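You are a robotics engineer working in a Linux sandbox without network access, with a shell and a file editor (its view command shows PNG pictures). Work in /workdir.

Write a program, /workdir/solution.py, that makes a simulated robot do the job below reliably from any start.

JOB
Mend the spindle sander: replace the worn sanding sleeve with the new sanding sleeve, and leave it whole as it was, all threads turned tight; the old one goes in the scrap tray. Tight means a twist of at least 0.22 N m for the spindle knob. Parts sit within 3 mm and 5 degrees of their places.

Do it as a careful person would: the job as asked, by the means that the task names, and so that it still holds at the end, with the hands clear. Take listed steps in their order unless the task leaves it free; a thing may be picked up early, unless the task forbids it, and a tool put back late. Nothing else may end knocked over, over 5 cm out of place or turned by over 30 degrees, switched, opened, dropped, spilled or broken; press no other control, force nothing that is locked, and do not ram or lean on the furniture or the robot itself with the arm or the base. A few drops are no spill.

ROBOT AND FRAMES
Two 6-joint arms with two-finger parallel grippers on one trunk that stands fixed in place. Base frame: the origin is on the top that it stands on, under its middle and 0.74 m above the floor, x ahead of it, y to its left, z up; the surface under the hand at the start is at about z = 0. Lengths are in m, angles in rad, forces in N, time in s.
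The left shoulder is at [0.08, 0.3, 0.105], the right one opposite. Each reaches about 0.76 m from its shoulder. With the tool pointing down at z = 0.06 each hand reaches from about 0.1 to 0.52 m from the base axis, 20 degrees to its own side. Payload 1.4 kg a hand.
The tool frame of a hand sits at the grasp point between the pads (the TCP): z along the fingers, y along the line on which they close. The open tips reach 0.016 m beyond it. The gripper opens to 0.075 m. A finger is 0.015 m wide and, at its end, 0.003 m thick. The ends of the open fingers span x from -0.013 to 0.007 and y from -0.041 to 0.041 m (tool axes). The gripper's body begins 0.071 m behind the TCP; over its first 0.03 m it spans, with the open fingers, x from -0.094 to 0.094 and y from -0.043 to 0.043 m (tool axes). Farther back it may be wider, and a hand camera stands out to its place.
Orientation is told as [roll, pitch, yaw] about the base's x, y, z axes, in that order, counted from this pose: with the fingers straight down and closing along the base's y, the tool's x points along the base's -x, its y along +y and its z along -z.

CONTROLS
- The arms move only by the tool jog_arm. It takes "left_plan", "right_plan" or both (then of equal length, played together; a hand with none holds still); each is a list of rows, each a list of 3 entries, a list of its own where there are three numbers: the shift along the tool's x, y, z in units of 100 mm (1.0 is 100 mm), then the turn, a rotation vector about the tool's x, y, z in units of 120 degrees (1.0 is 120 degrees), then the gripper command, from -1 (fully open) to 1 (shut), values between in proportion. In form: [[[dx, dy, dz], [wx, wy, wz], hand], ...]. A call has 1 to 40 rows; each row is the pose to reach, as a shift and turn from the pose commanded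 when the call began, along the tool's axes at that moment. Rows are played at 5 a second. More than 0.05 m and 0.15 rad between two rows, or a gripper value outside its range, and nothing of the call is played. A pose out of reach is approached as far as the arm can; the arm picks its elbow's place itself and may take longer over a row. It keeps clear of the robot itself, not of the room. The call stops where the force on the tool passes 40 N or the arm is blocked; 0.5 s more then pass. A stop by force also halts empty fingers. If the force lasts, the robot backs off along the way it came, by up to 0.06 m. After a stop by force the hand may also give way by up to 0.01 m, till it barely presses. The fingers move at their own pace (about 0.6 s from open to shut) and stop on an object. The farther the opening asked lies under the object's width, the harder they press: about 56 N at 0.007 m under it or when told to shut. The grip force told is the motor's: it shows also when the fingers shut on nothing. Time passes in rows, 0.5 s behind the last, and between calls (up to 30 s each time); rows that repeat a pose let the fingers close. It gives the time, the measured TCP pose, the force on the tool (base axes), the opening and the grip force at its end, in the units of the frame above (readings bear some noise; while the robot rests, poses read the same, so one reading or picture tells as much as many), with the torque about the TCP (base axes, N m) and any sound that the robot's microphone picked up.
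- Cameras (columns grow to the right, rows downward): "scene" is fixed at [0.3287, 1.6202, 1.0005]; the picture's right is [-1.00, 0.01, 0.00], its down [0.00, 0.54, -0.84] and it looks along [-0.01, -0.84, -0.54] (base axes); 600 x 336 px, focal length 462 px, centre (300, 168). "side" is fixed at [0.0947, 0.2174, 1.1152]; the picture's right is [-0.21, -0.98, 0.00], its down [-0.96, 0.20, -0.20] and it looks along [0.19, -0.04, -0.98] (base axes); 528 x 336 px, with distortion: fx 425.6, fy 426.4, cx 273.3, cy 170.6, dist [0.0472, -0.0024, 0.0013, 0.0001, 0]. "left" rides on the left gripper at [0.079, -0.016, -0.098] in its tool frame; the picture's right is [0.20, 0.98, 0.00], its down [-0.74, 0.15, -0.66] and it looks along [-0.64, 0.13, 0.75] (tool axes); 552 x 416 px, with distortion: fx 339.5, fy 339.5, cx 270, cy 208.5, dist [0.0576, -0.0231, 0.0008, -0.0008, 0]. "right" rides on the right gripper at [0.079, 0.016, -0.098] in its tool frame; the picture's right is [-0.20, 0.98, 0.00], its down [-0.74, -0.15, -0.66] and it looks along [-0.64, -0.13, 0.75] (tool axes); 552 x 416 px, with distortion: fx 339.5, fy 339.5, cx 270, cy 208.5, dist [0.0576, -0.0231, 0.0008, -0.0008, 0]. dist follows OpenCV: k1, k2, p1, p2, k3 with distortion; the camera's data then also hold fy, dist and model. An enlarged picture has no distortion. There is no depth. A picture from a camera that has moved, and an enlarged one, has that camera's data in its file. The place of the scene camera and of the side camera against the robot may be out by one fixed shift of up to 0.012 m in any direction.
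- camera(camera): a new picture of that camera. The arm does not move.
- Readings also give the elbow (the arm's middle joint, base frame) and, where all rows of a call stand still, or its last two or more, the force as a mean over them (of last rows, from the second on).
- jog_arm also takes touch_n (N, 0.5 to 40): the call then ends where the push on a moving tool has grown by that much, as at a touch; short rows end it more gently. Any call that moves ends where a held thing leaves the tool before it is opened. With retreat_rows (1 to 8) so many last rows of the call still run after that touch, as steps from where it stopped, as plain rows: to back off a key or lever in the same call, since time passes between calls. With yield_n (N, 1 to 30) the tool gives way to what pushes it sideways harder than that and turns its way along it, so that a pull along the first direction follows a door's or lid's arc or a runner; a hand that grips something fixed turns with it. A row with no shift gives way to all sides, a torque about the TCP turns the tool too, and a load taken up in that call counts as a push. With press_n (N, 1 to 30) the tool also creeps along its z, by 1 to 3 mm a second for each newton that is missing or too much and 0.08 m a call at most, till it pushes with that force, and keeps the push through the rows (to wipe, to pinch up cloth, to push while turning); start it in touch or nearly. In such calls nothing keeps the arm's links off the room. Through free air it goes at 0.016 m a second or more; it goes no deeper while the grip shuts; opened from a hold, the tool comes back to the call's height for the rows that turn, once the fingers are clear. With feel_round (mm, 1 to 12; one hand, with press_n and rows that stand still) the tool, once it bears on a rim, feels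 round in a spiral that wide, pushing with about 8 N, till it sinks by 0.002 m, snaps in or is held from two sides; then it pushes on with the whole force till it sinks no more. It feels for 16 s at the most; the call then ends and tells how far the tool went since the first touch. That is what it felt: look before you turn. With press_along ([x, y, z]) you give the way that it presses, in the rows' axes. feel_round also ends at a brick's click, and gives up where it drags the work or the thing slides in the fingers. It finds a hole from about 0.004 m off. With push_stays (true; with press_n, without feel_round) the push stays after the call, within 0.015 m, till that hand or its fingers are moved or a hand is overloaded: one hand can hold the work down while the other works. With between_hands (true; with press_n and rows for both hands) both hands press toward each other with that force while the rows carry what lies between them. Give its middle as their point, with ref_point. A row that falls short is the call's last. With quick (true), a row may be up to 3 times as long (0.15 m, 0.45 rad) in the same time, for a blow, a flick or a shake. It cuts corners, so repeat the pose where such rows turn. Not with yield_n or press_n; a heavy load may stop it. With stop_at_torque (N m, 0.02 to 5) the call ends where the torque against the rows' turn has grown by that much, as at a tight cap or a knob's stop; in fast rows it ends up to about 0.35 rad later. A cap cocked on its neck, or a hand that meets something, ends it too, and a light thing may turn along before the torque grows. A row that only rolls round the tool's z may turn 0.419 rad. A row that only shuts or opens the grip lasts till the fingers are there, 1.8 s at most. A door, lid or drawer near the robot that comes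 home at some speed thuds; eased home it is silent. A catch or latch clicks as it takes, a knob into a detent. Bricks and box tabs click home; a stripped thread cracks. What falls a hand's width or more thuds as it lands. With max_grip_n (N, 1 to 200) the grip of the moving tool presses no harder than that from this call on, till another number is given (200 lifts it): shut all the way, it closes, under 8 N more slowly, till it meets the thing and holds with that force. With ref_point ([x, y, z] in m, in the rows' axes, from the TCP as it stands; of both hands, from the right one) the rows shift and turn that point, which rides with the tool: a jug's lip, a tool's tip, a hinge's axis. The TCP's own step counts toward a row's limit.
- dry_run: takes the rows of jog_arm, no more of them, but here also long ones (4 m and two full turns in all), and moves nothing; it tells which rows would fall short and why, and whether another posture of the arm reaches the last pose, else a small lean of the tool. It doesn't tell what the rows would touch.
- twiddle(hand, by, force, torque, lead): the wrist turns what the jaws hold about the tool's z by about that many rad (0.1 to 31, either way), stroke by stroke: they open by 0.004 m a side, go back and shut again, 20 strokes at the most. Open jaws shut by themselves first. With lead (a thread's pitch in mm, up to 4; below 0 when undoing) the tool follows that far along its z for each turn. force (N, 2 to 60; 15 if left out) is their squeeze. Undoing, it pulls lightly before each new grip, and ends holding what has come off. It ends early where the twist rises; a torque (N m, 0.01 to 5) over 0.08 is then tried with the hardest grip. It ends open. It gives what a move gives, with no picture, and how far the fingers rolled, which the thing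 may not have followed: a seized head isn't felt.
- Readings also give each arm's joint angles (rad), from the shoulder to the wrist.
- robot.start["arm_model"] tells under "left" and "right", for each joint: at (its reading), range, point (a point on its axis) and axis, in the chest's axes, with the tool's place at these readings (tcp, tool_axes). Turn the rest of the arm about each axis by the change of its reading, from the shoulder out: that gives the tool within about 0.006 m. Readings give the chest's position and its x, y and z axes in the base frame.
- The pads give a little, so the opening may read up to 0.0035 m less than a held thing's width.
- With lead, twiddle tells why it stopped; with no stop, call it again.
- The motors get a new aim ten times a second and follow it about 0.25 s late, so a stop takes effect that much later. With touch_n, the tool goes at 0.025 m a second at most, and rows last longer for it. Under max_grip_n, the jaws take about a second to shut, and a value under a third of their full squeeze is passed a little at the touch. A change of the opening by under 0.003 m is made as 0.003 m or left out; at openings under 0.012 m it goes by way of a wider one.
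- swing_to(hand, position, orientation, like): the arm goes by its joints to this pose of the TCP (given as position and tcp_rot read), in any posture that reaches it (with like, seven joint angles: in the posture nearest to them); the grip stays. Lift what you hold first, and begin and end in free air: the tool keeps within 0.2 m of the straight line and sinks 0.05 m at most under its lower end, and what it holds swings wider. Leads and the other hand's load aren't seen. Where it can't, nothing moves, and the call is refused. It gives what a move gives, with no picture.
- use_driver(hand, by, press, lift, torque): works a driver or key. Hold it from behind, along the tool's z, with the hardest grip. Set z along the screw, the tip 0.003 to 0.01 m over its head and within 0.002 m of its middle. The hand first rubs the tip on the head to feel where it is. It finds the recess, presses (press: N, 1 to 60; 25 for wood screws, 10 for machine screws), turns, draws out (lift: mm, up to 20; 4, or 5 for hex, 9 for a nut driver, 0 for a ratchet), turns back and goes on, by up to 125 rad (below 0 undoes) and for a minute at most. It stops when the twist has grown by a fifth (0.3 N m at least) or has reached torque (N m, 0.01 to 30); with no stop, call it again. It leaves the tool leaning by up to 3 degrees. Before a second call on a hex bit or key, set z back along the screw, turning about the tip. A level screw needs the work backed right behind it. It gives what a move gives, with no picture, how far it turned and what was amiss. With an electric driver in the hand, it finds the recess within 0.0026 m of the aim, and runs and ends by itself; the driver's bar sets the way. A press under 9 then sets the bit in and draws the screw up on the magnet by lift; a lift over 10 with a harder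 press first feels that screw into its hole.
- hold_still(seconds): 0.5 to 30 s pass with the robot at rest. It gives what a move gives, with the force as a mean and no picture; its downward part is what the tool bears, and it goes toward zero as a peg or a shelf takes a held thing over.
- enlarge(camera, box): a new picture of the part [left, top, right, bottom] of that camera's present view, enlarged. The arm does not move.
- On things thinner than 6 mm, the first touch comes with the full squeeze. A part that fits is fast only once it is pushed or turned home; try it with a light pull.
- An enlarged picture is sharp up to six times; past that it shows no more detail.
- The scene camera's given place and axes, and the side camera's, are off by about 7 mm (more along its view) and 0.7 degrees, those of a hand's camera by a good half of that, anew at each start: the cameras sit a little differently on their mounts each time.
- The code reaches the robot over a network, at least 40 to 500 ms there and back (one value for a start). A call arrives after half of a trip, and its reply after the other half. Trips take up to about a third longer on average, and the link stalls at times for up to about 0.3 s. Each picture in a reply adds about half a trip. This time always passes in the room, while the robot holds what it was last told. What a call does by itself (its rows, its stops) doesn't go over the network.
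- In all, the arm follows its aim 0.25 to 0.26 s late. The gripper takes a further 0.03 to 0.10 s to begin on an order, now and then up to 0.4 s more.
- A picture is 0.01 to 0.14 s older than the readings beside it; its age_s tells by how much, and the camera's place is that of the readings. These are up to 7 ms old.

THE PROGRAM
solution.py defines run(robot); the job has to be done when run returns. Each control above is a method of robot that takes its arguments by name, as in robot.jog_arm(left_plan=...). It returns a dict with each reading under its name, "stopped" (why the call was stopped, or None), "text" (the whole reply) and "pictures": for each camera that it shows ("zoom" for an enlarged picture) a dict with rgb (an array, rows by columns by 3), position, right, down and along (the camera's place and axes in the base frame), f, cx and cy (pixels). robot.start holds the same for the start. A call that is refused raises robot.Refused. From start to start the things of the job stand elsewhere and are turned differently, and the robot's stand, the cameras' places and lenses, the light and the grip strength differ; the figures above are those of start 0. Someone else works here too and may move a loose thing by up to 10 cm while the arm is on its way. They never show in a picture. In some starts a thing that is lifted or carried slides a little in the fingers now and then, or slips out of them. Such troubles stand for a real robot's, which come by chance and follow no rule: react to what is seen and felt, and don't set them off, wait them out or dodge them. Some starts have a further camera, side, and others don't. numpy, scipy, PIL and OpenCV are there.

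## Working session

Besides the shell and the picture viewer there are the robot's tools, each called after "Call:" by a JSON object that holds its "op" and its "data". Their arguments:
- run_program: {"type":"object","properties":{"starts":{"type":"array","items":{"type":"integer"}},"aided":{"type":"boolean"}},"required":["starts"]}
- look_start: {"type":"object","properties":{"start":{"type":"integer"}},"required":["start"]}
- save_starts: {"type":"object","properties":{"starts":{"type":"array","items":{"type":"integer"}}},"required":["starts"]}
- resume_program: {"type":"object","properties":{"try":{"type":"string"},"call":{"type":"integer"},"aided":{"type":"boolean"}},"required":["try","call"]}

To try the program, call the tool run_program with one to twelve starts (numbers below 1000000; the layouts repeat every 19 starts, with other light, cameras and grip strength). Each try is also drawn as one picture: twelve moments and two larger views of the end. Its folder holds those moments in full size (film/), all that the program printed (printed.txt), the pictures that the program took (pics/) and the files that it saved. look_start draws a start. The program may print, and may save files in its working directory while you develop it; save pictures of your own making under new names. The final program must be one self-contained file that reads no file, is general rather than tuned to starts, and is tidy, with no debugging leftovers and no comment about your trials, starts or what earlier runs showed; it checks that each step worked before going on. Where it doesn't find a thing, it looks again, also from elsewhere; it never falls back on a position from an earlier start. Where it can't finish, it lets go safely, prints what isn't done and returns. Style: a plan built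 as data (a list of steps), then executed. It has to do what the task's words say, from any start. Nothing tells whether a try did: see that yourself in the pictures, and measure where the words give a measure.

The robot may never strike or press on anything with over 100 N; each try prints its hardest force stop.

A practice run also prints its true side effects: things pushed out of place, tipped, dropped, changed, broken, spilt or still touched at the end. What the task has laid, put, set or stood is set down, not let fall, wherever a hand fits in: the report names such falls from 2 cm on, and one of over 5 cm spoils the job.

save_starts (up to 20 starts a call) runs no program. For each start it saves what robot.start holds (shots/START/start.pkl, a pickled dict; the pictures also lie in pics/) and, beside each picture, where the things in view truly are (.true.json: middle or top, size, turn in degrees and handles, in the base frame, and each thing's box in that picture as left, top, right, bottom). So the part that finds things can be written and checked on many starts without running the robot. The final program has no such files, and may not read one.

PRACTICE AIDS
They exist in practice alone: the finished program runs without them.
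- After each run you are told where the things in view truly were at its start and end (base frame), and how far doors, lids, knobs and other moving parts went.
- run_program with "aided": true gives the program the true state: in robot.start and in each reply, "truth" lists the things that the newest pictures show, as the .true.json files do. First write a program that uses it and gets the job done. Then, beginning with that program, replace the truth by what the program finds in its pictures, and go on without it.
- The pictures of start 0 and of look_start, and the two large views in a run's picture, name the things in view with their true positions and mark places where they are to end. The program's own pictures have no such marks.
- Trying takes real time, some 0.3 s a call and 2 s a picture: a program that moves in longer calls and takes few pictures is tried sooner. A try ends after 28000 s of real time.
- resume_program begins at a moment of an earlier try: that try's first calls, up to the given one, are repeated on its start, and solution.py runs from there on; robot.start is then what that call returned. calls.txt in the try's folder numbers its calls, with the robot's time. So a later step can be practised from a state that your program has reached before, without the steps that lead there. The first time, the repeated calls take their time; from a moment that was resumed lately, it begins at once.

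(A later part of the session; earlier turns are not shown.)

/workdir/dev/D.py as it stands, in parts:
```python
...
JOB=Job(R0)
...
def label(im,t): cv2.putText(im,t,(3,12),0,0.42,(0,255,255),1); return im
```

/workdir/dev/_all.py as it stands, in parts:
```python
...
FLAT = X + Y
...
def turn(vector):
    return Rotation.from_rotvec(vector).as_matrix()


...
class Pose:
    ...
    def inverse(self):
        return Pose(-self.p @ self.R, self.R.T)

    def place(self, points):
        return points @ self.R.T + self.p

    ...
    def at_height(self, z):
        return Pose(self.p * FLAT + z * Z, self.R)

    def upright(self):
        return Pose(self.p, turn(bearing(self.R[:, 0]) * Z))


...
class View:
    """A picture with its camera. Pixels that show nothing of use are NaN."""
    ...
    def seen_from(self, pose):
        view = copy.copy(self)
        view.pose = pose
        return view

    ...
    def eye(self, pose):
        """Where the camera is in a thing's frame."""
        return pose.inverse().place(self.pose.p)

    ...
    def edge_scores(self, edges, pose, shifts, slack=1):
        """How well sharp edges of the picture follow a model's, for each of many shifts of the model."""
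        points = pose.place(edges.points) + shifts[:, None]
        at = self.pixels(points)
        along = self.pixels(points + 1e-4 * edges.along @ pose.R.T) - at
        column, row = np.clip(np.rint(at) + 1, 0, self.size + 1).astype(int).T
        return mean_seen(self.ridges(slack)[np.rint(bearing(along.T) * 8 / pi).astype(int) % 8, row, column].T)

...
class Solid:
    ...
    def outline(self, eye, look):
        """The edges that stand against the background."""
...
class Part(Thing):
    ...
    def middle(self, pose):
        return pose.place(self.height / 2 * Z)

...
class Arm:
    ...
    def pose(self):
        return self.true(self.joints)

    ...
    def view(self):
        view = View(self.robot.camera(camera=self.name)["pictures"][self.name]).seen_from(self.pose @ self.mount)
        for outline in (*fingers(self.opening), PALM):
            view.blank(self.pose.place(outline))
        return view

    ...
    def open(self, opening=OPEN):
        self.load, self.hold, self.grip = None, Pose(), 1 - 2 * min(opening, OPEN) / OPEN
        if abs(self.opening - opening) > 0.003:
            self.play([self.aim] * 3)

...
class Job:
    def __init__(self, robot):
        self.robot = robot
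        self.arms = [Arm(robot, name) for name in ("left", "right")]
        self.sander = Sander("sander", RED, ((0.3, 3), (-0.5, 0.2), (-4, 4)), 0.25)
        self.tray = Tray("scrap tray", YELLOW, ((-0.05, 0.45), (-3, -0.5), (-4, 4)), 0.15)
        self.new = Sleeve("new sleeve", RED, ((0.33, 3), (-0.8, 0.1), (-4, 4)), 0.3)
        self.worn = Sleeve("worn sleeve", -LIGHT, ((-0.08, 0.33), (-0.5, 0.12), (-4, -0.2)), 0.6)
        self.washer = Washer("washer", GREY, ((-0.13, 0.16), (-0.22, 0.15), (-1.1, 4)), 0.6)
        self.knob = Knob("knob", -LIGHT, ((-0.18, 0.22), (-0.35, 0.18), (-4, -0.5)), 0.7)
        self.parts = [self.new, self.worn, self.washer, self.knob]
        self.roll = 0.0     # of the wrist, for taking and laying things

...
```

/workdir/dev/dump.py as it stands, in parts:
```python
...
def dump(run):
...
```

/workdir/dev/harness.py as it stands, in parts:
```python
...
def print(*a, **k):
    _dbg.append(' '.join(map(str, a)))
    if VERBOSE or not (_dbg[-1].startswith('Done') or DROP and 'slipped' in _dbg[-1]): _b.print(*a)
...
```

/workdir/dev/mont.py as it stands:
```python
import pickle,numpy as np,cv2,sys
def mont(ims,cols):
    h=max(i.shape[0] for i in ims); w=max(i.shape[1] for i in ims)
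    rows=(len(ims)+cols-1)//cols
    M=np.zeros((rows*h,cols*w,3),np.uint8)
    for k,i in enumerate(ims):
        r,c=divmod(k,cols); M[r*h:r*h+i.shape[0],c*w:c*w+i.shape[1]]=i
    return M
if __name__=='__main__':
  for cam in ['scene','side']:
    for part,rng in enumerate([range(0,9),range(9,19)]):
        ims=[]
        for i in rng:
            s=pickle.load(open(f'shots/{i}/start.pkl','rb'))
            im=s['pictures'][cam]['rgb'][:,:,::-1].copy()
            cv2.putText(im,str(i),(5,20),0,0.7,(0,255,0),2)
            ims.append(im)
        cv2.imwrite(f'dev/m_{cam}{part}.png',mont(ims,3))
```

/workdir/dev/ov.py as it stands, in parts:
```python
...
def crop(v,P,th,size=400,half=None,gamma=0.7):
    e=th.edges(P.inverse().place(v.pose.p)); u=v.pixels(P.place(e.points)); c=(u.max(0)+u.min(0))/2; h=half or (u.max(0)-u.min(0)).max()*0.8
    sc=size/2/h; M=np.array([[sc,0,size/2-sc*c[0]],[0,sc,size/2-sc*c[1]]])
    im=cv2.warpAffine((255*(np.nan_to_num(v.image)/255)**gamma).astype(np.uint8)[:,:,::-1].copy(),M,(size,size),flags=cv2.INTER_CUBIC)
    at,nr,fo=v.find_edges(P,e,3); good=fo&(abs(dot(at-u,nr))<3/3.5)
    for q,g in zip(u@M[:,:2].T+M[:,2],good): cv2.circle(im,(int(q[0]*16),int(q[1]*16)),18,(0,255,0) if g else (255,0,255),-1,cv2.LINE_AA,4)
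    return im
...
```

```bash
cd /workdir && for f in dev/S.py dev/D.py dev/ed.py dev/ov.py dev/t_tint.py dev/t_false.py dev/dump.py dev/t_hold.py dev/drops.py dev/st.py; do echo "### $f"; cat $f; done; ls dev/data; du -sh runs; df -h /workdir | tail -1
```

```text
### dev/S.py
import glob,os,sys,pickle,json,types
src=''.join(open(f).read() for f in sorted(glob.glob('/workdir/src/p*.py')))
exec(compile(src,'/workdir/dev/_all.py','exec'))
open('/workdir/dev/_all.py','w').write(src)
np.set_printoptions(precision=4,suppress=True,linewidth=200)
def start(n): return pickle.load(open(f'/workdir/shots/{n}/start.pkl','rb'))
def truths(n):
    T={}
    for f in glob.glob(f'/workdir/shots/{n}/pics/*.true.json'):
        for t in json.load(open(f))['things']:
            if 'centre' in t: T[t['name']]=t
    return T
def true_pose(t):
    return Pose(np.array(t['centre'])*FLAT+t['foot_top_z'][0]*Z,turn(np.radians(t['yaw'])*Z))
def draw(view,pose,edges,im=None,col=(0,255,0),sc=1):
    if im is None: im=cv2.resize(np.nan_to_num(view.image).astype(np.uint8)[:,:,::-1].copy(),None,fx=sc,fy=sc,interpolation=cv2.INTER_CUBIC)
    for u in (view.pixels(pose.place(edges.points))+0.5)*sc-0.5:
        cv2.circle(im,(int(round(u[0]*16)),int(round(u[1]*16))),12,col,-1,cv2.LINE_AA,4)
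    return im
### dev/D.py
from S import *
from mont import mont
NAMES={'new':'new sanding sleeve','worn':'worn sanding sleeve','washer':'spindle washer','knob':'spindle knob'}
class R0:
    Refused=RuntimeError; start=start(1)
JOB=Job(R0)
def samples(pat='*'):
    for f in sorted(glob.glob(f'/workdir/dev/data/{pat}.pkl')):
        for d in pickle.load(open(f,'rb')): yield d
def view_of(d):
    v=View.__new__(View); v.image=d['image'].astype(np.float32); v.pose=Pose(*d['cam']); v.focal=d['focal']; v.centre=d['centre']; v.distortion=d['dist']; v.size=np.array(v.image.shape[1::-1])
    v.maps={}; v.light=np.log(np.nanmedian(v.image[::4,::4,1])+8)
    return v
def job_of(d):
    JOB.sander.pose=Pose(*d['sander']); JOB.tray.pose=d['tray'] and Pose(*d['tray']); return JOB
def middle_of(d,key):
    t=d['truth'].get(NAMES[key]); return None if not t else Pose(*d['W']).place(np.array(t['centre']))
def crop_at(v,p,half=0.05,size=225,gamma=0.7,edges=None):
    c=v.pixels(p); h=half*v.focal[0]/norm(p-v.pose.p); sc=size/2/h; M=np.array([[sc,0,size/2-sc*c[0]],[0,sc,size/2-sc*c[1]]])
    im=cv2.warpAffine((255*(np.nan_to_num(v.image)/255)**gamma).astype(np.uint8)[:,:,::-1].copy(),M,(size,size),flags=cv2.INTER_CUBIC)
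    if edges is not None:
        for q in v.pixels(edges)@M[:,:2].T+M[:,2]: cv2.circle(im,(int(q[0]*16),int(q[1]*16)),14,(0,255,0),-1,cv2.LINE_AA,4)
    return im
def label(im,t): cv2.putText(im,t,(3,12),0,0.42,(0,255,255),1); return im
### dev/ed.py
def ed(f,*pairs):
    p='/workdir/src/'+f if not f.startswith('/') else f
    import glob
    p=glob.glob(p+'*')[0]; s=open(p).read()
    for pr in pairs:
        if len(pr)==2:
            assert s.count(pr[0])==1,(s.count(pr[0]),pr[0]); s=s.replace(*pr)
        else:
            a=s.index(pr[0]); b=s.index(pr[1],a); s=s[:a]+pr[2]+s[b:]
    open(p,'w').write(s)
### dev/ov.py
from D import *
TH={t.name:t for t in JOB.parts+[JOB.sander,JOB.tray]}
def load(run):
    L=pickle.load(open(f'/workdir/runs/{run}/log.pkl','rb')); F=pickle.load(open(f'/workdir/runs/{run}/fits.pkl','rb'))
    best={}
    for f in F:
        k=(f[0],f[1],tuple(f[2].round(3)))
        if k not in best or f[6]>best[k][6]: best[k]=f
    out=[]
    for f in best.values():
        n=f[0]
        if L[n][0]!='camera' or L[n][1]['camera'] not in('left','right'): continue
        pic=list(L[n][2]['pictures'].values())[0]
        out.append((n,f[1],View(pic).seen_from(Pose(f[2],f[3])),Pose(f[4],f[5]),f[6]))
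    return out
def crop(v,P,th,size=400,half=None,gamma=0.7):
    e=th.edges(P.inverse().place(v.pose.p)); u=v.pixels(P.place(e.points)); c=(u.max(0)+u.min(0))/2; h=half or (u.max(0)-u.min(0)).max()*0.8
    sc=size/2/h; M=np.array([[sc,0,size/2-sc*c[0]],[0,sc,size/2-sc*c[1]]])
    im=cv2.warpAffine((255*(np.nan_to_num(v.image)/255)**gamma).astype(np.uint8)[:,:,::-1].copy(),M,(size,size),flags=cv2.INTER_CUBIC)
    at,nr,fo=v.find_edges(P,e,3); good=fo&(abs(dot(at-u,nr))<3/3.5)
    for q,g in zip(u@M[:,:2].T+M[:,2],good): cv2.circle(im,(int(q[0]*16),int(q[1]*16)),18,(0,255,0) if g else (255,0,255),-1,cv2.LINE_AA,4)
    return im
if __name__=='__main__':
    ims=[]; size=int(sys.argv[3]) if len(sys.argv)>3 else 400
    for run in sys.argv[1].split(','):
      for n,name,v,P,share in load(run):
        if not eval(sys.argv[2]): continue
        im=crop(v,P,TH[name],size); cv2.putText(im,f'{run[9:]} {n} {name} {share:.2f}',(3,14),0,0.5,(0,255,255),1); ims.append(im)
    cv2.imwrite('/workdir/dev/v.png',mont(ims,min(len(ims),1800//size))); print(len(ims))
### dev/t_tint.py
from D import *
ims=[]
def tint(self, view, pose):
    edges = self.body.outline(view.eye(pose), self.look)
    inside = [edges.points - depth * edges.outward for depth in (0.001, 0.003, 0.006)]
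    tones = view.tones(pose.place(np.concatenate(inside)))
    tones = tones[np.isfinite(tones[:, 0])]
    if len(tones) < 20: return None
    red, green, blue = np.median(tones[np.argsort(-contrast(tones, self.look))[:len(tones) // 3]], axis=0)
    return round(red-green,2),round(blue-green,2)
for n,c,k in [(19,'scene','new'),(36,'side','new'),(38,'scene','new'),(15,'scene','new'),(25,'scene','new'),(4,'side','new'),(52,'scene','tray'),(33,'scene','tray'),(6,'scene','tray'),(7,'side','tray'),(47,'side','tray'),(29,'scene','tray')]:
    s=start(n); T=truths(n); v=View(s['pictures'][c]); th=getattr(JOB,k)
    t=T[{'new':'new sanding sleeve','tray':'scrap tray'}[k]]; P=true_pose(t).at_height(0)
    f=th.search(v,P.p,0.03,lambda p:0)
    print(n,c,k,f.share,f.pose and tint(th,v,f.pose))
    ims.append(label(crop_at(v,P.p,0.16,260,1),f'{n} {c} {k}'))
cv2.imwrite('v.png',mont(ims,6))
### dev/t_false.py
from D import *
import time
key=sys.argv[1]; th=getattr(JOB,key); th.upset=bool(os.environ.get('UPSET')); out=[]; step=int(sys.argv[3]) if len(sys.argv)>3 else 3
for i,d in enumerate(samples('*')):
    if i%step or d['load']: continue
    v=view_of(d); j=job_of(d); m=middle_of(d,key); tool=Pose(*d['tool'])
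    v.blank(tool.place(PALM))
    fits=[]; f0=Thing.fit
    def rec(*a,**k): r=f0(*a,**k); fits.append(r); return r
    Thing.fit=rec
    j.search(th,v,tool.p,float(sys.argv[2])); Thing.fit=f0
    fs=[x for x in fits if m is None or apart(th.middle(x.pose),m)>0.012]
    if not fs: continue
    f=best_fit(fs)
    out.append((f.share,label(crop_at(v,th.middle(f.pose),0.05,edges=f.pose.place(th.edges(v.eye(f.pose)).points)),f"{d['run'][9:]} {d['n']} {f.share:.2f}")))
out.sort(key=lambda o:-o[0]); print(len(out),np.percentile([o[0] for o in out],[50,90,97,100]).round(2))
cv2.imwrite(f'v_{key}.png',mont([o[1] for o in out[:16]],8))
### dev/dump.py
"""replay a run offline with its own solution.py and dump hand views with truth"""
import sys,pickle,os,numpy as np
def dump(run):
    g={'__name__':'sol'}
    exec(compile(open(f'/workdir/runs/{run}/solution.py').read(),f'/workdir/runs/{run}/solution.py','exec'),g)
    g['REPLAY'],g['UPTO']=run,10**6; g['print']=lambda *a,**k:None
    out=[]; Job=g['Job']; look=Job.look; Pose=g['Pose']
    def hook(job,arm):
        v=look(job,arm); bot=job.robot
        t=[t for t in bot.start.get('truth',[]) if t['name'] in ('spindle knob','spindle washer','worn sanding sleeve')]
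        if t and job.sander.pose is not None and len(arm.sightings)>2:
            T=Pose(np.array(t[0]['centre'])*g['FLAT'],g['turn'](np.radians(t[0]['yaw']+90)*g['Z'])); W=job.sander.pose@T.inverse()
            out.append(dict(run=run,n=len(bot.log)-1,arm=arm.name,image=v.image.astype(np.float16),cam=(v.pose.p,v.pose.R),focal=v.focal,centre=v.centre,dist=v.distortion,
              W=(W.p,W.R),truth=dict(bot.fresh),sander=(job.sander.pose.p,job.sander.pose.R),tray=job.tray.pose and (job.tray.pose.p,job.tray.pose.R),
              load=arm.load and arm.load.name,tool=(arm.pose.p,arm.pose.R),hold=(arm.hold.p,arm.hold.R),opening=arm.opening))
        return v
    Job.look=hook
    try: g['run'](None)
    except SystemExit: pass
    os.makedirs('/workdir/dev/data',exist_ok=True)
    pickle.dump(out,open(f'/workdir/dev/data/{run}.pkl','wb')); print(run,len(out))
for r in sys.argv[1:]: dump(os.path.basename(r))
### dev/t_hold.py
from D import *
res={}; ims=[]
rng=np.random.default_rng(0)
for d in samples(sys.argv[1]):
    if not d['load']: continue
    k=[k for k in NAMES if getattr(JOB,k).name==d['load']][0]; th=getattr(JOB,k)
    v=view_of(d); j=job_of(d); tool=Pose(*d['tool']); hold=Pose(*d['hold'])
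    hold=hold+-th.middle(hold)*Y
    v=v.seen_from(tool.inverse()@v.pose)
    m=middle_of(d,k)
    if m is None: continue
    m=tool.inverse().place(m); tt=d['truth'][NAMES[k]]['tilt']
    spread=eval(sys.argv[2])
    for off in (0,1,1,1):
        h0=hold+rng.uniform(-1,1,3)*[0.002,0,0.006]*off
        f=th.fit(v,h0,spread); e=th.middle(f.pose)-m; et=abs(np.degrees(np.arccos(min(1,abs((tool@f.pose).R[2,2]))))-tt)
        res.setdefault((k,off),[]).append((f.share,*e*1e3,et))
        if (f.share<0.58 or norm(e)>0.004 or et>3) and len(ims)<32: ims.append(label(crop_at(v,m,0.04,edges=f.pose.place(th.edges(v.eye(f.pose)).points)),f"{d['run'][9:]} {d['n']} {k} {off} {f.share:.2f} {norm(e)*1e3:.0f} {et:.0f}"))
for k in sorted(res):
    r=np.array(res[k]); print(k,len(r),np.percentile(r[:,0],[0,5,50,100]).round(2),r[:,1:].mean(0).round(1),r[:,1:].std(0).round(1),abs(r[:,1:]).max(0).round(1),(r[:,4]>3).sum())
if ims: cv2.imwrite('v.png',mont(ims,8))
### dev/drops.py
import sys,glob,pickle,re,numpy as np
N={'was':'spindle washer','kno':'spindle knob','wor':'worn sanding sleeve','new':'new sanding sleeve'}
for f in sorted(glob.glob(f'/workdir/runs/{sys.argv[1]}/debug.txt')):
    L=pickle.load(open(f.replace('debug.txt','log.pkl'),'rb')); lines=open(f).read().split('\n'); last=0; out=[]
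    sp=[t for t in L[0][2]['truth'] if t['name'] in('spindle knob','spindle washer','worn sanding sleeve')][0]['centre']
    for i,l in enumerate(lines):
        m=re.match(r'\s+\[(\d+)\]',l)
        if m: last=int(m[1])
        m=re.search(r'DROP (\w+)(.) (\d+)',l)
        if m:
            for n in range(last+1,len(L)):
                if L[n][0]!='camera': continue
                t=[t for t in L[n][2].get('truth',[]) if t['name']==N[m[1]] and 'centre' in t]
                if t: c=np.array(t[0]['centre']); d=(c-sp)*1e3; out.append(f"{m[1]}{m[2]}@{n}:({d[0]:.0f},{d[1]:.0f},z{c[2]*1e3:.0f},t{t[0]['tilt']})"); break
    print(f.split('/')[-2][9:],' '.join(out))
### dev/st.py
import sys,re,glob,numpy as np,collections
R=collections.defaultdict(list); misc=collections.defaultdict(list)
for f in sorted(glob.glob(f'/workdir/runs/{sys.argv[1]}/debug.txt')):
    s=f.split('/')[-2]; best={}
    for l in open(f):
        m=re.match(r'\s+\[(\d+)\] (search|spindle|hold)(?: \[[^]]*\])? ([a-z ]+) share ([\d.]+) n (\d+) at \[([^]]*)\] tilt ([\d.]+) (?:err \[([^]]*)\])?',l)
        if m:
            n,tag,th,sh,c,at,tilt,err=m.groups(); k=(n,th); e=np.linalg.norm(np.array(err.split(),float)) if err else np.nan
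            if k not in best or float(sh)>best[k][0]: best[k]=(float(sh),tag,e)
        m=re.match(r'\s+\[(\d+)\] sight \w+ n (\d+)',l)
        if m: misc['sight n'].append((int(m[2]),s,m[1]))
    for (n,th),(sh,tag,e) in best.items(): R[th,tag].append((sh,e,s[4:].replace('start',''),n))
for k in sorted(R):
    v=sorted(R[k]); print(k,len(v),'median',v[len(v)//2][0],' '.join(f'{a:.2f}/{e:.0f}mm({s}:{n})' for a,e,s,n in v[:5]))
    bad=[x for x in v if x[1]>6 and x[0]>0.45]
    if bad: print('      far:',' '.join(f'{a:.2f}/{e:.0f}mm({s}:{n})' for a,e,s,n in bad[-6:]))
022_start0.pkl
022_start1.pkl
022_start12.pkl
022_start14.pkl
022_start15.pkl
022_start18.pkl
022_start2.pkl
022_start3.pkl
022_start4.pkl
022_start5.pkl
022_start6.pkl
022_start7.pkl
026_start14.pkl
026_start2.pkl
027_start1.pkl
027_start14.pkl
027_start2.pkl
4.9G	runs
/dev/vda        252G  8.8G   73G  11% /
```

```bash
cd /workdir && python3 dev/drops.py '031_*' | head -120
```

```text
10 was<@190:(22,-65,z16,t0) new>@261:(95,-125,z25,t0) was>@330:(23,-64,z16,t0) was>@357:(24,-63,z16,t0)
15 was<@190:(28,-54,z16,t180) was>@329:(27,-57,z16,t180) was>@329:(27,-57,z16,t180) kno>@390:(-32,-100,z28,t0)
17 was<@190:(96,-87,z2,t0) new>@262:(-136,-55,z25,t0) was>@331:(94,-88,z2,t0) was>@374:(93,-90,z6,t10)
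19 was>@307:(35,100,z16,t0) was>@333:(35,101,z16,t0) kno>@465:(-33,101,z28,t0)
21 kno<@158:(19,-270,z15,t64) was<@196:(-19,-77,z16,t180) was>@312:(-20,-79,z16,t180) was>@338:(-22,-81,z16,t180)
23 was<@192:(0,0,z61,t0) new>@331:(43,-182,z21,t90) was>@446:(36,100,z16,t0) was>@472:(23,57,z16,t0)
25 was<@198:(61,-87,z16,t180) new>@268:(11,-219,z25,t0) was>@336:(59,-89,z16,t180) was>@368:(55,-91,z16,t180)
26 was<@189:(-18,21,z37,t81)
31 was<@199:(-6,42,z16,t180) was>@329:(-13,41,z16,t0) was>@356:(-13,44,z16,t0) kno>@421:(-83,39,z28,t0)
33 kno<@158:(-5,-47,z28,t180) was<@183:(0,0,z61,t0) was>@330:(-8,-43,z44,t0)
8 was<@189:(0,0,z61,t0) wor<@251:(-1,1,z33,t0) was>@373:(32,-78,z16,t0) was>@399:(32,-78,z16,t0)
9 kno<@157:(-12,-54,z28,t0) was<@182:(0,-1,z61,t0) was>@330:(36,-101,z16,t0) was>@356:(5,-47,z16,t0)
```

```bash
cd /workdir/dev && cat > F.py <<'EOF'
"""all fits of logged runs with truth"""
from D import *
import gc
TH={t.name:t for t in JOB.parts+[JOB.sander,JOB.tray]}
TN={'new sleeve':'new sanding sleeve','worn sleeve':'worn sanding sleeve','washer':'spindle washer','knob':'spindle knob','scrap tray':'scrap tray'}
def site(L,F):
    ns=sorted({f[0] for f in F if f[1]=='sander'}); 
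    f=max([f for f in F if f[1]=='sander' and f[0]==ns[-2]],key=lambda f:f[6]); S=Pose(f[4],f[5]).upright().at_height(0)
    t=[t for t in L[0][2]['truth'] if t['name'] in('spindle knob','spindle washer','worn sanding sleeve')][0]
    T=Pose(np.array(t['centre'])*FLAT,turn(np.radians(t['yaw']+90)*Z))
    return S,S@T.inverse()
def load(run):
    L=pickle.load(open(f'/workdir/runs/{run}/log.pkl','rb')); F=pickle.load(open(f'/workdir/runs/{run}/fits.pkl','rb'))
    return L,F
def tints(th,view,pose):
    edges = th.body.outline(view.eye(pose), th.look)
    inside = [edges.points - depth * edges.outward for depth in (0.001, 0.003, 0.006)]
    tones = view.tones(pose.place(np.concatenate(inside)))
    red, green, blue = tones[np.isfinite(tones[:, 0])].T
    return np.c_[red - green, blue - green, green - view.light]
if __name__=='__main__':
  out=[]
  for run in sorted(os.path.basename(r) for g in sys.argv[1:] for r in glob.glob('/workdir/runs/'+g)):
    L,F=load(run); S,W=site(L,F); views={}
    for f in F:
        n,name=f[:2]
        if name not in TN or name=='scrap tray' or L[n][0]!='camera' or L[n][1]['camera'] not in('left','right'): continue
        if n not in views: views={n:View(list(L[n][2]['pictures'].values())[0])}
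        v=views[n].seen_from(Pose(f[2],f[3])); P=Pose(f[4],f[5]); th=TH[name]
        held=norm(f[2])<0.14
        t=[t for t in L[n][2].get('truth',[]) if t['name']==TN[name] and 'centre' in t]
        e=norm(th.middle(P)-W.place(np.array(t[0]['centre']))) if t else 1
        share=v.edge_scores(th.edges(v.eye(P)),P,np.zeros((1,3)))[0]
        out.append(dict(run=run,n=n,name=name,held=held,err=e,share=share,given=f[6],count=f[7],t=tints(th,v,P).astype(np.float16),cam=(f[2],f[3]),pose=(f[4],f[5])))
    print(run,len(out),flush=True); del L; gc.collect()
  pickle.dump(out,open('tints.pkl','wb'))
EOF
export OPENBLAS_NUM_THREADS=1; time python3 F.py '027_*' '028_*' '031_*' | tail -3
```

```text
031_start33 7939
031_start8 8238
031_start9 8558
real	1m36.742s
user	1m33.742s
sys	0m2.879s
```

```bash
cd /workdir/dev && cat > t_t2.py <<'EOF'
from F import *
O=pickle.load(open('tints.pkl','rb'))
def purity(o,tint):
    lo,hi=np.transpose(tint); r=np.all((lo<o['t'])&(o['t']<hi),axis=1); return r.sum()/max(len(r),30)
for name in ('new sleeve','worn sleeve','washer','knob'):
    th=TH[name]; print('==',name,th.tint,th.pure)
    best={}
    for o in O:
        if o['name']==name and (o['held'] or o['err']<0.005) and o['share']>th.enough and len(o['t']):
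            k=(o['run'],o['n'],o['held'])
            if k not in best or o['share']>best[k]['share']: best[k]=o
    for held in (0,1):
        G=[o for o in best.values() if o['held']==held]
        med=np.array([np.median(o['t'].astype(float),0) for o in G]); pu=np.array([purity(o,th.tint) for o in G])
        print(' held',held,len(G),'median tints pct 0,2,50,98,100\n',np.percentile(med,[0,2,50,98,100],axis=0).T.round(2),'\n purity',np.sort(pu)[:12].round(2))
        for i in np.argsort(pu)[:6]: 
            if pu[i]<th.pure+0.12: print('    ',G[i]['run'],G[i]['n'],round(G[i]['share'],2),med[i].round(2),round(pu[i],2))
    B=[o for o in O if o['name']==name and not o['held'] and o['err']>0.012 and o['share']>th.enough-0.08 and len(o['t'])]
    B.sort(key=lambda o:-o['share'])
    print(' false',len(B))
    for o in B[:14]: print('    ',o['run'],o['n'],round(o['share'],2),round(o['err'],3),np.median(o['t'].astype(float),0).round(2),round(purity(o,th.tint),2))
EOF
python3 t_t2.py
```

```text
== new sleeve ((0.33, 3), (-0.8, 0.1), (-4, 4)) 0.3
 held 0 146 median tints pct 0,2,50,98,100
 [[ 0.74  0.75  0.8   0.87  0.9 ]
 [-0.33 -0.3  -0.24 -0.13 -0.12]
 [-1.66 -1.54 -1.29 -0.91 -0.48]] 
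 purity [0.81 0.82 0.83 0.83 0.83 0.83 0.83 0.83 0.84 0.84 0.84 0.84]
 held 1 27 median tints pct 0,2,50,98,100
 [[ 0.78  0.78  0.82  0.87  0.89]
 [-0.27 -0.26 -0.21 -0.15 -0.11]
 [-1.79 -1.62 -1.32 -1.12 -1.12]] 
 purity [0.86 0.95 0.98 0.98 0.99 1.   1.   1.   1.   1.   1.   1.  ]
 false 20
     031_start10 42 0.64 0.145 [-0.21  0.23 -1.11] 0.0
     031_start25 268 0.64 0.155 [ 0.07 -0.17 -0.64] 0.0
     027_start1 43 0.63 0.144 [-0.3   0.29 -1.06] 0.0
     031_start25 268 0.63 0.154 [ 0.07 -0.17 -0.63] 0.0
     028_start15 286 0.63 0.178 [ 0.05 -0.08 -0.15] 0.13
     028_start15 256 0.63 0.014 [ 0.18 -0.26 -0.48] 0.45
     028_start15 253 0.62 0.178 [ 0.05 -0.08 -0.16] 0.12
     028_start15 270 0.62 0.178 [ 0.05 -0.08 -0.14] 0.1
     028_start15 303 0.62 0.178 [ 0.05 -0.08 -0.15] 0.11
     031_start9 43 0.61 0.144 [-0.24  0.24 -0.71] 0.0
     031_start23 331 0.6 0.025 [ 0.09 -0.16 -0.43] 0.34
     028_start15 270 0.6 0.178 [ 0.05 -0.08 -0.16] 0.12
     031_start10 261 0.58 0.019 [ 0.73 -0.23 -0.26] 0.58
     031_start23 43 0.58 0.15 [-0.29  0.32 -0.74] 0.0
== worn sleeve ((-0.08, 0.33), (-0.5, 0.12), (-4, -0.2)) 0.6
 held 0 76 median tints pct 0,2,50,98,100
 [[ 0.05  0.06  0.11  0.16  0.16]
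 [-0.22 -0.22 -0.12 -0.06 -0.05]
 [-1.24 -1.23 -1.02 -0.63 -0.61]] 
 purity [0.84 0.85 0.85 0.87 0.87 0.87 0.89 0.89 0.89 0.89 0.9  0.9 ]
 held 1 26 median tints pct 0,2,50,98,100
 [[ 0.06  0.06  0.1   0.14  0.14]
 [-0.21 -0.21 -0.16 -0.12 -0.11]
 [-0.95 -0.94 -0.75 -0.43 -0.34]] 
 purity [0.7  0.96 0.99 0.99 0.99 0.99 0.99 0.99 0.99 0.99 0.99 0.99]
     031_start23 251 0.78 [ 0.11 -0.13 -0.34] 0.7
 false 24
     031_start23 279 0.74 0.551 [ 0.79 -0.22 -1.35] 0.21
     031_start23 288 0.71 0.247 [ 0.01 -0.02 -0.32] 0.34
     031_start23 285 0.7 0.381 [ 0.04 -0.04 -0.15] 0.38
     031_start23 285 0.7 0.38 [ 0.04 -0.04 -0.15] 0.36
     031_start23 288 0.68 0.087 [ 0.15 -0.36 -0.23] 0.34
     031_start23 297 0.67 0.06 [ 0.21 -0.64  0.34] 0.0
     031_start23 279 0.66 0.565 [ 0.71 -0.16 -1.07] 0.38
     031_start23 297 0.66 0.059 [ 0.21 -0.63  0.35] 0.0
     031_start23 279 0.66 0.567 [ 0.71 -0.16 -1.1 ] 0.38
     031_start23 288 0.66 0.248 [ 0.01 -0.02 -0.28] 0.31
     031_start23 288 0.65 0.063 [ 0.11 -0.17 -0.51] 0.56
     031_start23 270 0.63 0.091 [ 0.25 -0.98  0.48] 0.0
     031_start23 288 0.62 0.248 [ 0.01 -0.01 -0.33] 0.35
     031_start23 288 0.62 0.248 [ 0.01 -0.01 -0.33] 0.39
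== washer ((-0.13, 0.16), (-0.22, 0.15), (-1.1, 4)) 0.6
 held 0 289 median tints pct 0,2,50,98,100
 [[-0.05 -0.04  0.01  0.06  0.07]
 [-0.1  -0.07 -0.01  0.05  0.05]
 [-0.67 -0.57 -0.08  0.35  0.57]] 
 purity [0.77 0.79 0.8  0.85 0.88 0.9  0.91 0.91 0.92 0.92 0.93 0.93]
 held 1 46 median tints pct 0,2,50,98,100
 [[-0.04 -0.04  0.02  0.06  0.1 ]
 [-0.1  -0.1  -0.04  0.03  0.03]
 [-1.14 -1.   -0.69 -0.39 -0.37]] 
 purity [0.48 0.57 0.59 0.64 0.75 0.77 0.79 0.88 0.89 0.89 0.9  0.91]
     031_start19 356 0.87 [ 0.04 -0.08 -1.14] 0.48
     031_start25 392 0.84 [ 0.   -0.01 -0.82] 0.57
     031_start23 496 0.88 [ 0.02  0.02 -0.96] 0.59
     031_start31 379 0.78 [ 0.02 -0.06 -0.69] 0.64
 false 160
     031_start25 429 0.99 1 [ 0.   -0.01 -0.17] 1.0
     031_start25 429 0.99 1 [ 0.   -0.01 -0.17] 1.0
     031_start15 303 0.99 1 [ 0.04 -0.06 -0.23] 1.0
     031_start15 303 0.99 1 [ 0.03 -0.05 -0.16] 1.0
     031_start25 413 0.99 1 [ 0.   -0.01 -0.08] 1.0
     031_start25 413 0.98 1 [ 0.   -0.01 -0.08] 1.0
     031_start15 306 0.98 1 [ 0.03 -0.05 -0.04] 1.0
     031_start15 306 0.98 1 [ 0.03 -0.05 -0.04] 1.0
     031_start25 416 0.97 1 [-0.   -0.    0.15] 1.0
     031_start25 416 0.96 1 [-0.   -0.    0.16] 1.0
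     031_start25 422 0.95 1 [-0.   -0.    0.09] 1.0
     031_start25 422 0.94 1 [-0.   -0.    0.07] 1.0
     031_start15 312 0.94 1 [ 0.03 -0.05  0.01] 0.99
     031_start15 312 0.93 1 [ 0.03 -0.05  0.01] 0.99
== knob ((-0.18, 0.22), (-0.35, 0.18), (-4, -0.5)) 0.7
 held 0 781 median tints pct 0,2,50,98,100
 [[-0.03 -0.02  0.03  0.09  0.11]
 [-0.13 -0.11 -0.05  0.02  0.03]
 [-1.96 -1.78 -1.49 -1.08 -0.87]] 
 purity [0.68 0.79 0.85 0.88 0.89 0.89 0.9  0.9  0.91 0.92 0.92 0.92]
     031_start26 160 0.67 [ 0.06 -0.05 -0.87] 0.68
     031_start21 491 0.94 [ 0.07 -0.05 -1.03] 0.79
 held 1 52 median tints pct 0,2,50,98,100
 [[-0.03 -0.02  0.03  0.08  0.08]
 [-0.1  -0.09 -0.04  0.01  0.02]
 [-1.91 -1.86 -1.43 -1.17 -1.01]] 
 purity [0.95 0.97 0.97 0.98 0.98 0.98 0.98 0.98 0.98 0.98 0.98 0.98]
 false 91
     031_start21 499 0.96 0.016 [ 0.09 -0.08 -1.19] 0.97
     031_start21 499 0.94 0.016 [ 0.09 -0.08 -1.22] 0.95
     031_start21 491 0.93 0.016 [ 0.07 -0.05 -1.07] 0.85
     031_start21 491 0.92 0.016 [ 0.07 -0.05 -1.12] 0.86
     031_start21 491 0.89 0.015 [ 0.07 -0.04 -1.12] 0.86
     031_start21 170 0.6 0.213 [ 0.08 -0.1  -1.  ] 0.97
     031_start21 170 0.6 0.213 [ 0.08 -0.1  -1.  ] 0.97
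     031_start21 394 0.59 0.637 [ 0.12 -0.21 -0.26] 0.09
     031_start21 404 0.59 0.21 [ 0.07 -0.1  -0.98] 0.97
     031_start21 417 0.58 0.612 [ 0.19 -0.3  -0.54] 0.54
     031_start15 390 0.56 0.024 [ 0.05 -0.08 -0.54] 0.53
     028_start11 332 0.56 0.013 [-0.01 -0.04 -0.92] 0.69
     031_start21 404 0.56 0.23 [ 0.06 -0.09 -0.88] 1.0
     028_start11 329 0.56 0.017 [-0.04 -0.09 -1.1 ] 0.61
```

```bash
cd /workdir/dev && cat > t_t3.py <<'EOF'
from F import *
from ov import crop
O=pickle.load(open('tints.pkl','rb'))
want=eval(sys.argv[1]); ims=[]; cur=None
for run,n,name in want:
    if cur!=run: L,_=load(run); cur=run
    os_=[o for o in O if o['run']==run and o['n']==n and o['name']==name]
    o=max(os_,key=lambda o:o['share']); v=View(list(L[n][2]['pictures'].values())[0]).seen_from(Pose(*o['cam']))
    print(run,n,name,round(o['share'],2),round(o['err'],3),np.median(o['t'].astype(float),0).round(2),o['pose'][0],o['pose'][1][:,2])
    ims.append(label(crop(v,Pose(*o['pose']),TH[name],400),f"{run[9:]} {n} {o['share']:.2f}"))
cv2.imwrite('v.png',mont(ims,4))
EOF
python3 t_t3.py "[('031_start23',265,'worn sleeve'),('031_start23',273,'worn sleeve'),('031_start23',288,'worn sleeve'),('031_start21',170,'knob'),('031_start21',404,'knob'),('031_start21',499,'knob'),('031_start26',160,'knob'),('031_start23',331,'new sleeve')]"; grep -n "worn" ../runs/031_start23/debug.txt | sed -n 1,40p
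```

```text
031_start23 265 worn sleeve 0.98 0.01 [ 0.11 -0.12 -0.3 ] [0.2115 0.5147 0.005 ] [ 0.0256 -0.0272  0.9993]
031_start23 273 worn sleeve 0.97 0.011 [ 0.15 -0.24 -0.36] [0.2104 0.5133 0.0041] [ 0.0281 -0.0199  0.9994]
031_start23 288 worn sleeve 0.71 0.247 [ 0.01 -0.02 -0.32] [0.2081 0.2684 0.0356] [ 0.9993 -0.0379  0.0013]
031_start21 170 knob 0.6 0.213 [ 0.08 -0.1  -1.  ] [ 0.086  -0.3296  0.0257] [-0.0006 -0.001  -1.    ]
031_start21 404 knob 0.59 0.21 [ 0.07 -0.1  -0.98] [ 0.0887 -0.3297  0.0276] [-0.0012 -0.003  -1.    ]
031_start21 499 knob 0.97 0.002 [ 0.09 -0.08 -1.19] [ 0.2448 -0.1502  0.0297] [-0.6338  0.7735  0.0005]
031_start26 160 knob 0.67 0.001 [ 0.06 -0.05 -0.87] [0.3005 0.2187 0.0409] [ 0.0001 -0.0026 -1.    ]
031_start23 331 new sleeve 0.88 0.001 [ 0.81 -0.17 -1.04] [0.3086 0.0065 0.0219] [-0.0027 -1.     -0.0089]
140:   [228] plan worn sleeve left grip [ 0.  0. 34.] tilt 0 from [278.  165.4   8. ] roll 0.06 to [211.8 511.9   4. ] roll 0.07
142:   [233] spindle worn sleeve share 0.89 n 119 at [277.7 165.8   7.9] tilt 0.1 err [-0.3  0.4  0.2] yaw -90.0 truetilt 0 z [0.008, 0.059]
143:   [233] search worn sleeve share 0.25 n 25 at [290.4 184.5  12.5] tilt 0.0 err [12.4 19.   4.8] yaw -90.0 truetilt 0 z [0.008, 0.059]
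146:   [242] spindle worn sleeve share 0.90 n 127 at [277.7 165.8   8.1] tilt 0.1 err [-0.4  0.4  0.4] yaw -90.0 truetilt 0 z [0.008, 0.059]
147:   [244] closed left on worn sleeve 0.0428
149:   [251] hold [-0.2  0.4 32.7] worn sleeve share 0.73 n 61 at [213.8 513.3  86.8] tilt 1.0 err [-8.4 -0.8  0.1] yaw 9.0 truetilt 1 z [0.086, 0.138]
152:   [265] search worn sleeve share 0.00 n 133 at [211.5 514.7   4.9] tilt 2.1 err [-10.4   0.2   1.2] yaw 9.0 truetilt 0 z [0.004, 0.055]
153:put the worn sleeve in the scrap tray: the worn sleeve is not where it should be
154:   [270] search worn sleeve share 0.47 n 45 at [219.6 543.2  27.7] tilt 89.8 err [-8.9  4.9 -1.4] yaw 9.0 truetilt 0 z [0.004, 0.055]
155:   [273] search worn sleeve share 0.00 n 128 at [210.4 513.3   4.1] tilt 2.0 err [-11.4  -1.    0.4] yaw 9.0 truetilt 0 z [0.004, 0.055]
156:   [276] search worn sleeve share 0.00 n 117 at [287.9 -43.    0.3] tilt 0.2 err [  65.3 -556.9   -3.4] yaw 9.0 truetilt 0 z [0.004, 0.055]
157:   [276] search worn sleeve share 0.00 n 112 at [299.4 -47.8  -0.4] tilt 0.2 err [  76.7 -561.6   -4.1] yaw 9.0 truetilt 0 z [0.004, 0.055]
159:   [279] spindle worn sleeve share 0.33 n 35 at [276.9 166.2   5.7] tilt 0.1 err [  54.4 -347.6    2. ] yaw 9.0 truetilt 0 z [0.004, 0.055]
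160:   [279] search worn sleeve share 0.00 n 84 at [289.4 -32.8   0.6] tilt 0.0 err [  66.9 -546.6   -3.1] yaw 9.0 truetilt 0 z [0.004, 0.055]
162:   [282] spindle worn sleeve share 0.00 n 47 at [279.7 163.6   9. ] tilt 0.0 err [  57.1 -350.2    5.3] yaw 9.0 truetilt 0 z [0.004, 0.055]
163:   [282] search worn sleeve share 0.44 n 24 at [240.5 257.9  37.1] tilt 89.9 err [  27.7 -232.5    8.1] yaw 9.0 truetilt 0 z [0.004, 0.055]
164:   [285] spindle worn sleeve share 0.00 n 0 at [278.  165.4  33.5] tilt 0.0 err [  55.4 -348.4   29.8] yaw 9.0 truetilt 0 z [0.004, 0.055]
165:   [285] search worn sleeve share 0.00 n 69 at [499.9 223.5  23.3] tilt 89.6 err [ 272.4 -265.5   -5.9] yaw 9.0 truetilt 0 z [0.004, 0.055]
166:   [288] spindle worn sleeve share 0.00 n 0 at [278.  165.4  33.5] tilt 0.0 err [  55.4 -348.4   29.8] yaw 9.0 truetilt 0 z [0.004, 0.055]
167:   [288] search worn sleeve share 0.00 n 52 at [208.1 268.4  35.6] tilt 89.9 err [  10.9 -246.3    6.6] yaw 9.0 truetilt 0 z [0.004, 0.055]
168:   [291] search worn sleeve share 0.00 n 13 at [227.5 597.6  25.3] tilt 89.9 err [30.2 81.7 -3.7] yaw 9.0 truetilt 0 z [0.004, 0.055]
169:   [294] search worn sleeve share 0.93 n 117 at [210.7 516.8   3.4] tilt 2.1 err [-11.2   2.3  -0.3] yaw 9.0 truetilt 0 z [0.004, 0.055]
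170:   [297] search worn sleeve share 0.00 n 118 at [210.9 514.3   1.7] tilt 1.8 err [-11.1  -0.   -2. ] yaw 9.0 truetilt 0 z [0.004, 0.055]
171:   [300] search worn sleeve share 0.99 n 118 at [211.6 515.2   3.2] tilt 2.0 err [-10.4   0.8  -0.6] yaw 9.0 truetilt 0 z [0.004, 0.055]
174:Done: put the worn sleeve in the scrap tray
```

View /workdir/dev/v.png

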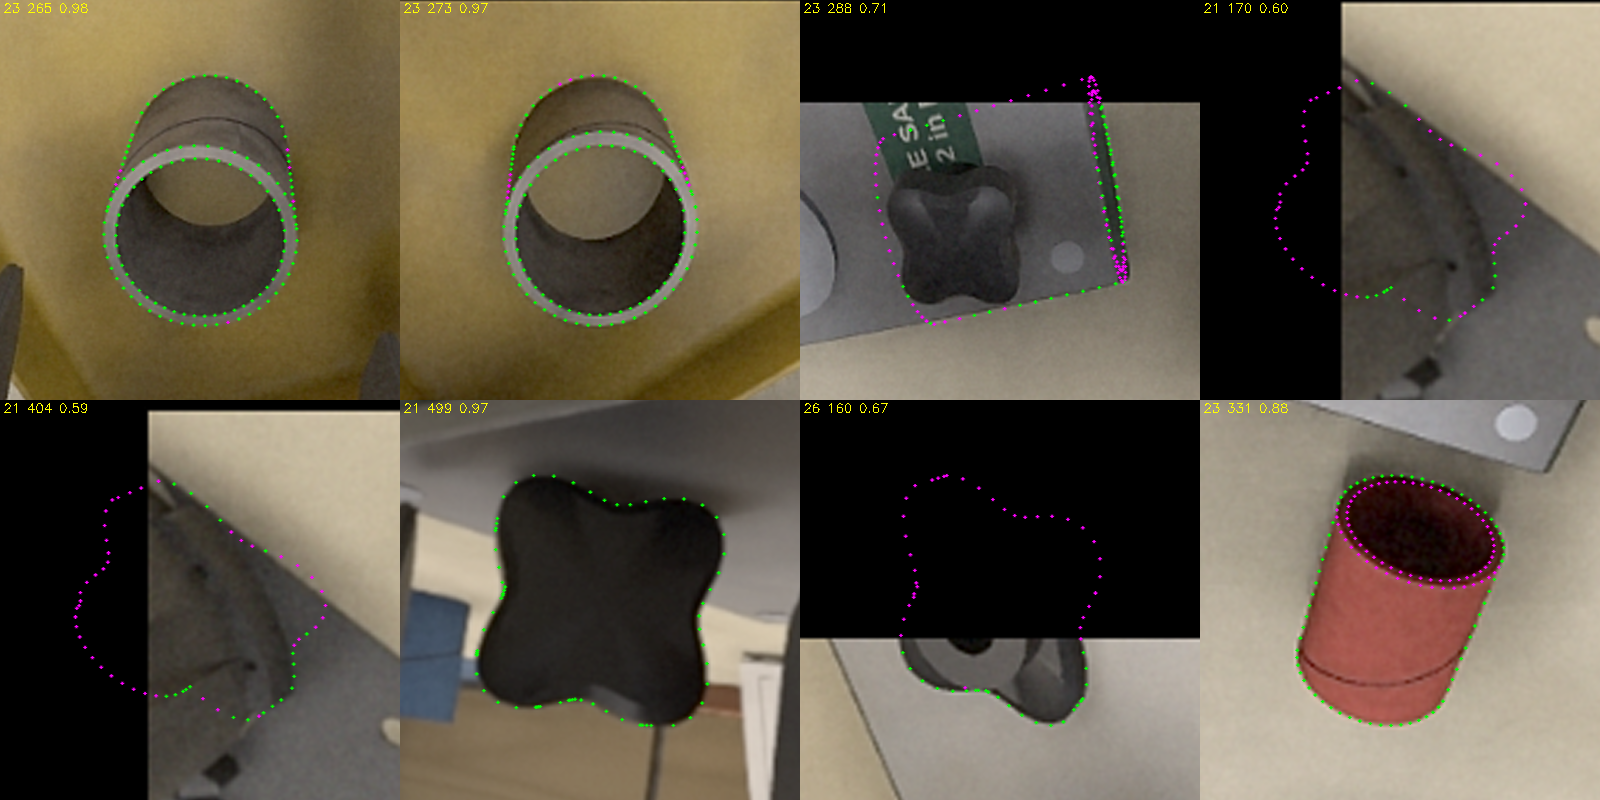

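```bash
cd /workdir && grep -l "slipped" runs/02[0-8]_*/debug.txt | while read f; do echo "== $f"; grep -n -B1 -A4 "slipped" $f | cut -c1-190 | grep -v sight | head -12; done | head -120
```

```text
== runs/026_start14/debug.txt
117-      STOP 189 stopped in row 5 (right hand): the held thing left the tool; the commanded pose is now the measured one
118:lay the washer aside: the washer slipped out of the fingers
120-   [194] spindle washer share 0.48 n 25 at [264.9 -24.9  57.2] tilt 0.0 err [-20.3  48.   43.3] yaw -99.0 truetilt 0 z [0.014, 0.018]
121-   [194] search washer share 0.96 n 85 at [285.7 -73.1  13.6] tilt 0.2 err [ 0.5 -0.2 -0.3] yaw -99.0 truetilt 0 z [0.014, 0.018]
== runs/027_start1/debug.txt
116-      STOP 183 stopped in row 2 (right hand): the held thing left the tool; the commanded pose is now the measured one
117:lay the washer aside: the washer slipped out of the fingers
119-   [188] spindle washer share 0.83 n 77 at [267.3 -35.8  57.9] tilt 0.1 err [ 0.6 -0.6 -1. ] yaw -90.0 truetilt 0 z [0.059, 0.063]
120-   [188] search washer share 0.42 n 25 at [ 284.9 -176.9   -1.6] tilt 0.1 err [  18.1 -141.7  -60.5] yaw -90.0 truetilt 0 z [0.059, 0.063]
== runs/028_start0/debug.txt
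157-      STOP 302 stopped in row 6 (left hand): the held thing left the tool; the commanded pose is now the measured one
158:put the washer back: the washer slipped out of the fingers
160-   [307] spindle washer share 0.00 n 19 at [268.4 164.5  58.1] tilt 0.0 err [-38.9 -95.2  44.2] yaw -65.0 truetilt 0 z [0.014, 0.018]
161-   [307] search washer share 0.89 n 73 at [307.9 260.   13.1] tilt 0.2 err [ 0.6  0.3 -0.8] yaw -65.0 truetilt 0 z [0.014, 0.018]
162-   [310] search washer share 1.00 n 74 at [305.1 259.9  12.7] tilt 0.1 err [-2.2  0.3 -1.2] yaw -65.0 truetilt 0 z [0.014, 0.018]
== runs/028_start15/debug.txt
118-      STOP 185 stopped in row 5 (right hand): the held thing left the tool; the commanded pose is now the measured one
119:lay the washer aside: the washer slipped out of the fingers
121-   [190] spindle washer share 0.43 n 25 at [272.3 -42.2  58.7] tilt 0.0 err [-18.6  46.7  44.8] yaw -94.0 truetilt 0 z [0.014, 0.018]
122-   [190] search washer share 0.98 n 85 at [291.2 -88.6  13.8] tilt 0.2 err [ 0.2  0.2 -0.1] yaw -94.0 truetilt 0 z [0.014, 0.018]
== runs/028_start6/debug.txt
164-      STOP 311 stopped in row 4 (right hand): the held thing left the tool; the commanded pose is now the measured one
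165:put the washer back: the washer slipped out of the fingers
167-   [317] spindle washer share 0.00 n 26 at [ 272.2 -134.2   59.8] tilt 0.0 err [-35.4 101.1  45.9] yaw -130.0 truetilt 0 z [0.014, 0.018]
168-   [317] search washer share 0.83 n 71 at [ 308.7 -235.8   12.6] tilt 0.2 err [ 1.2 -0.5 -1.3] yaw -130.0 truetilt 0 z [0.014, 0.018]
```

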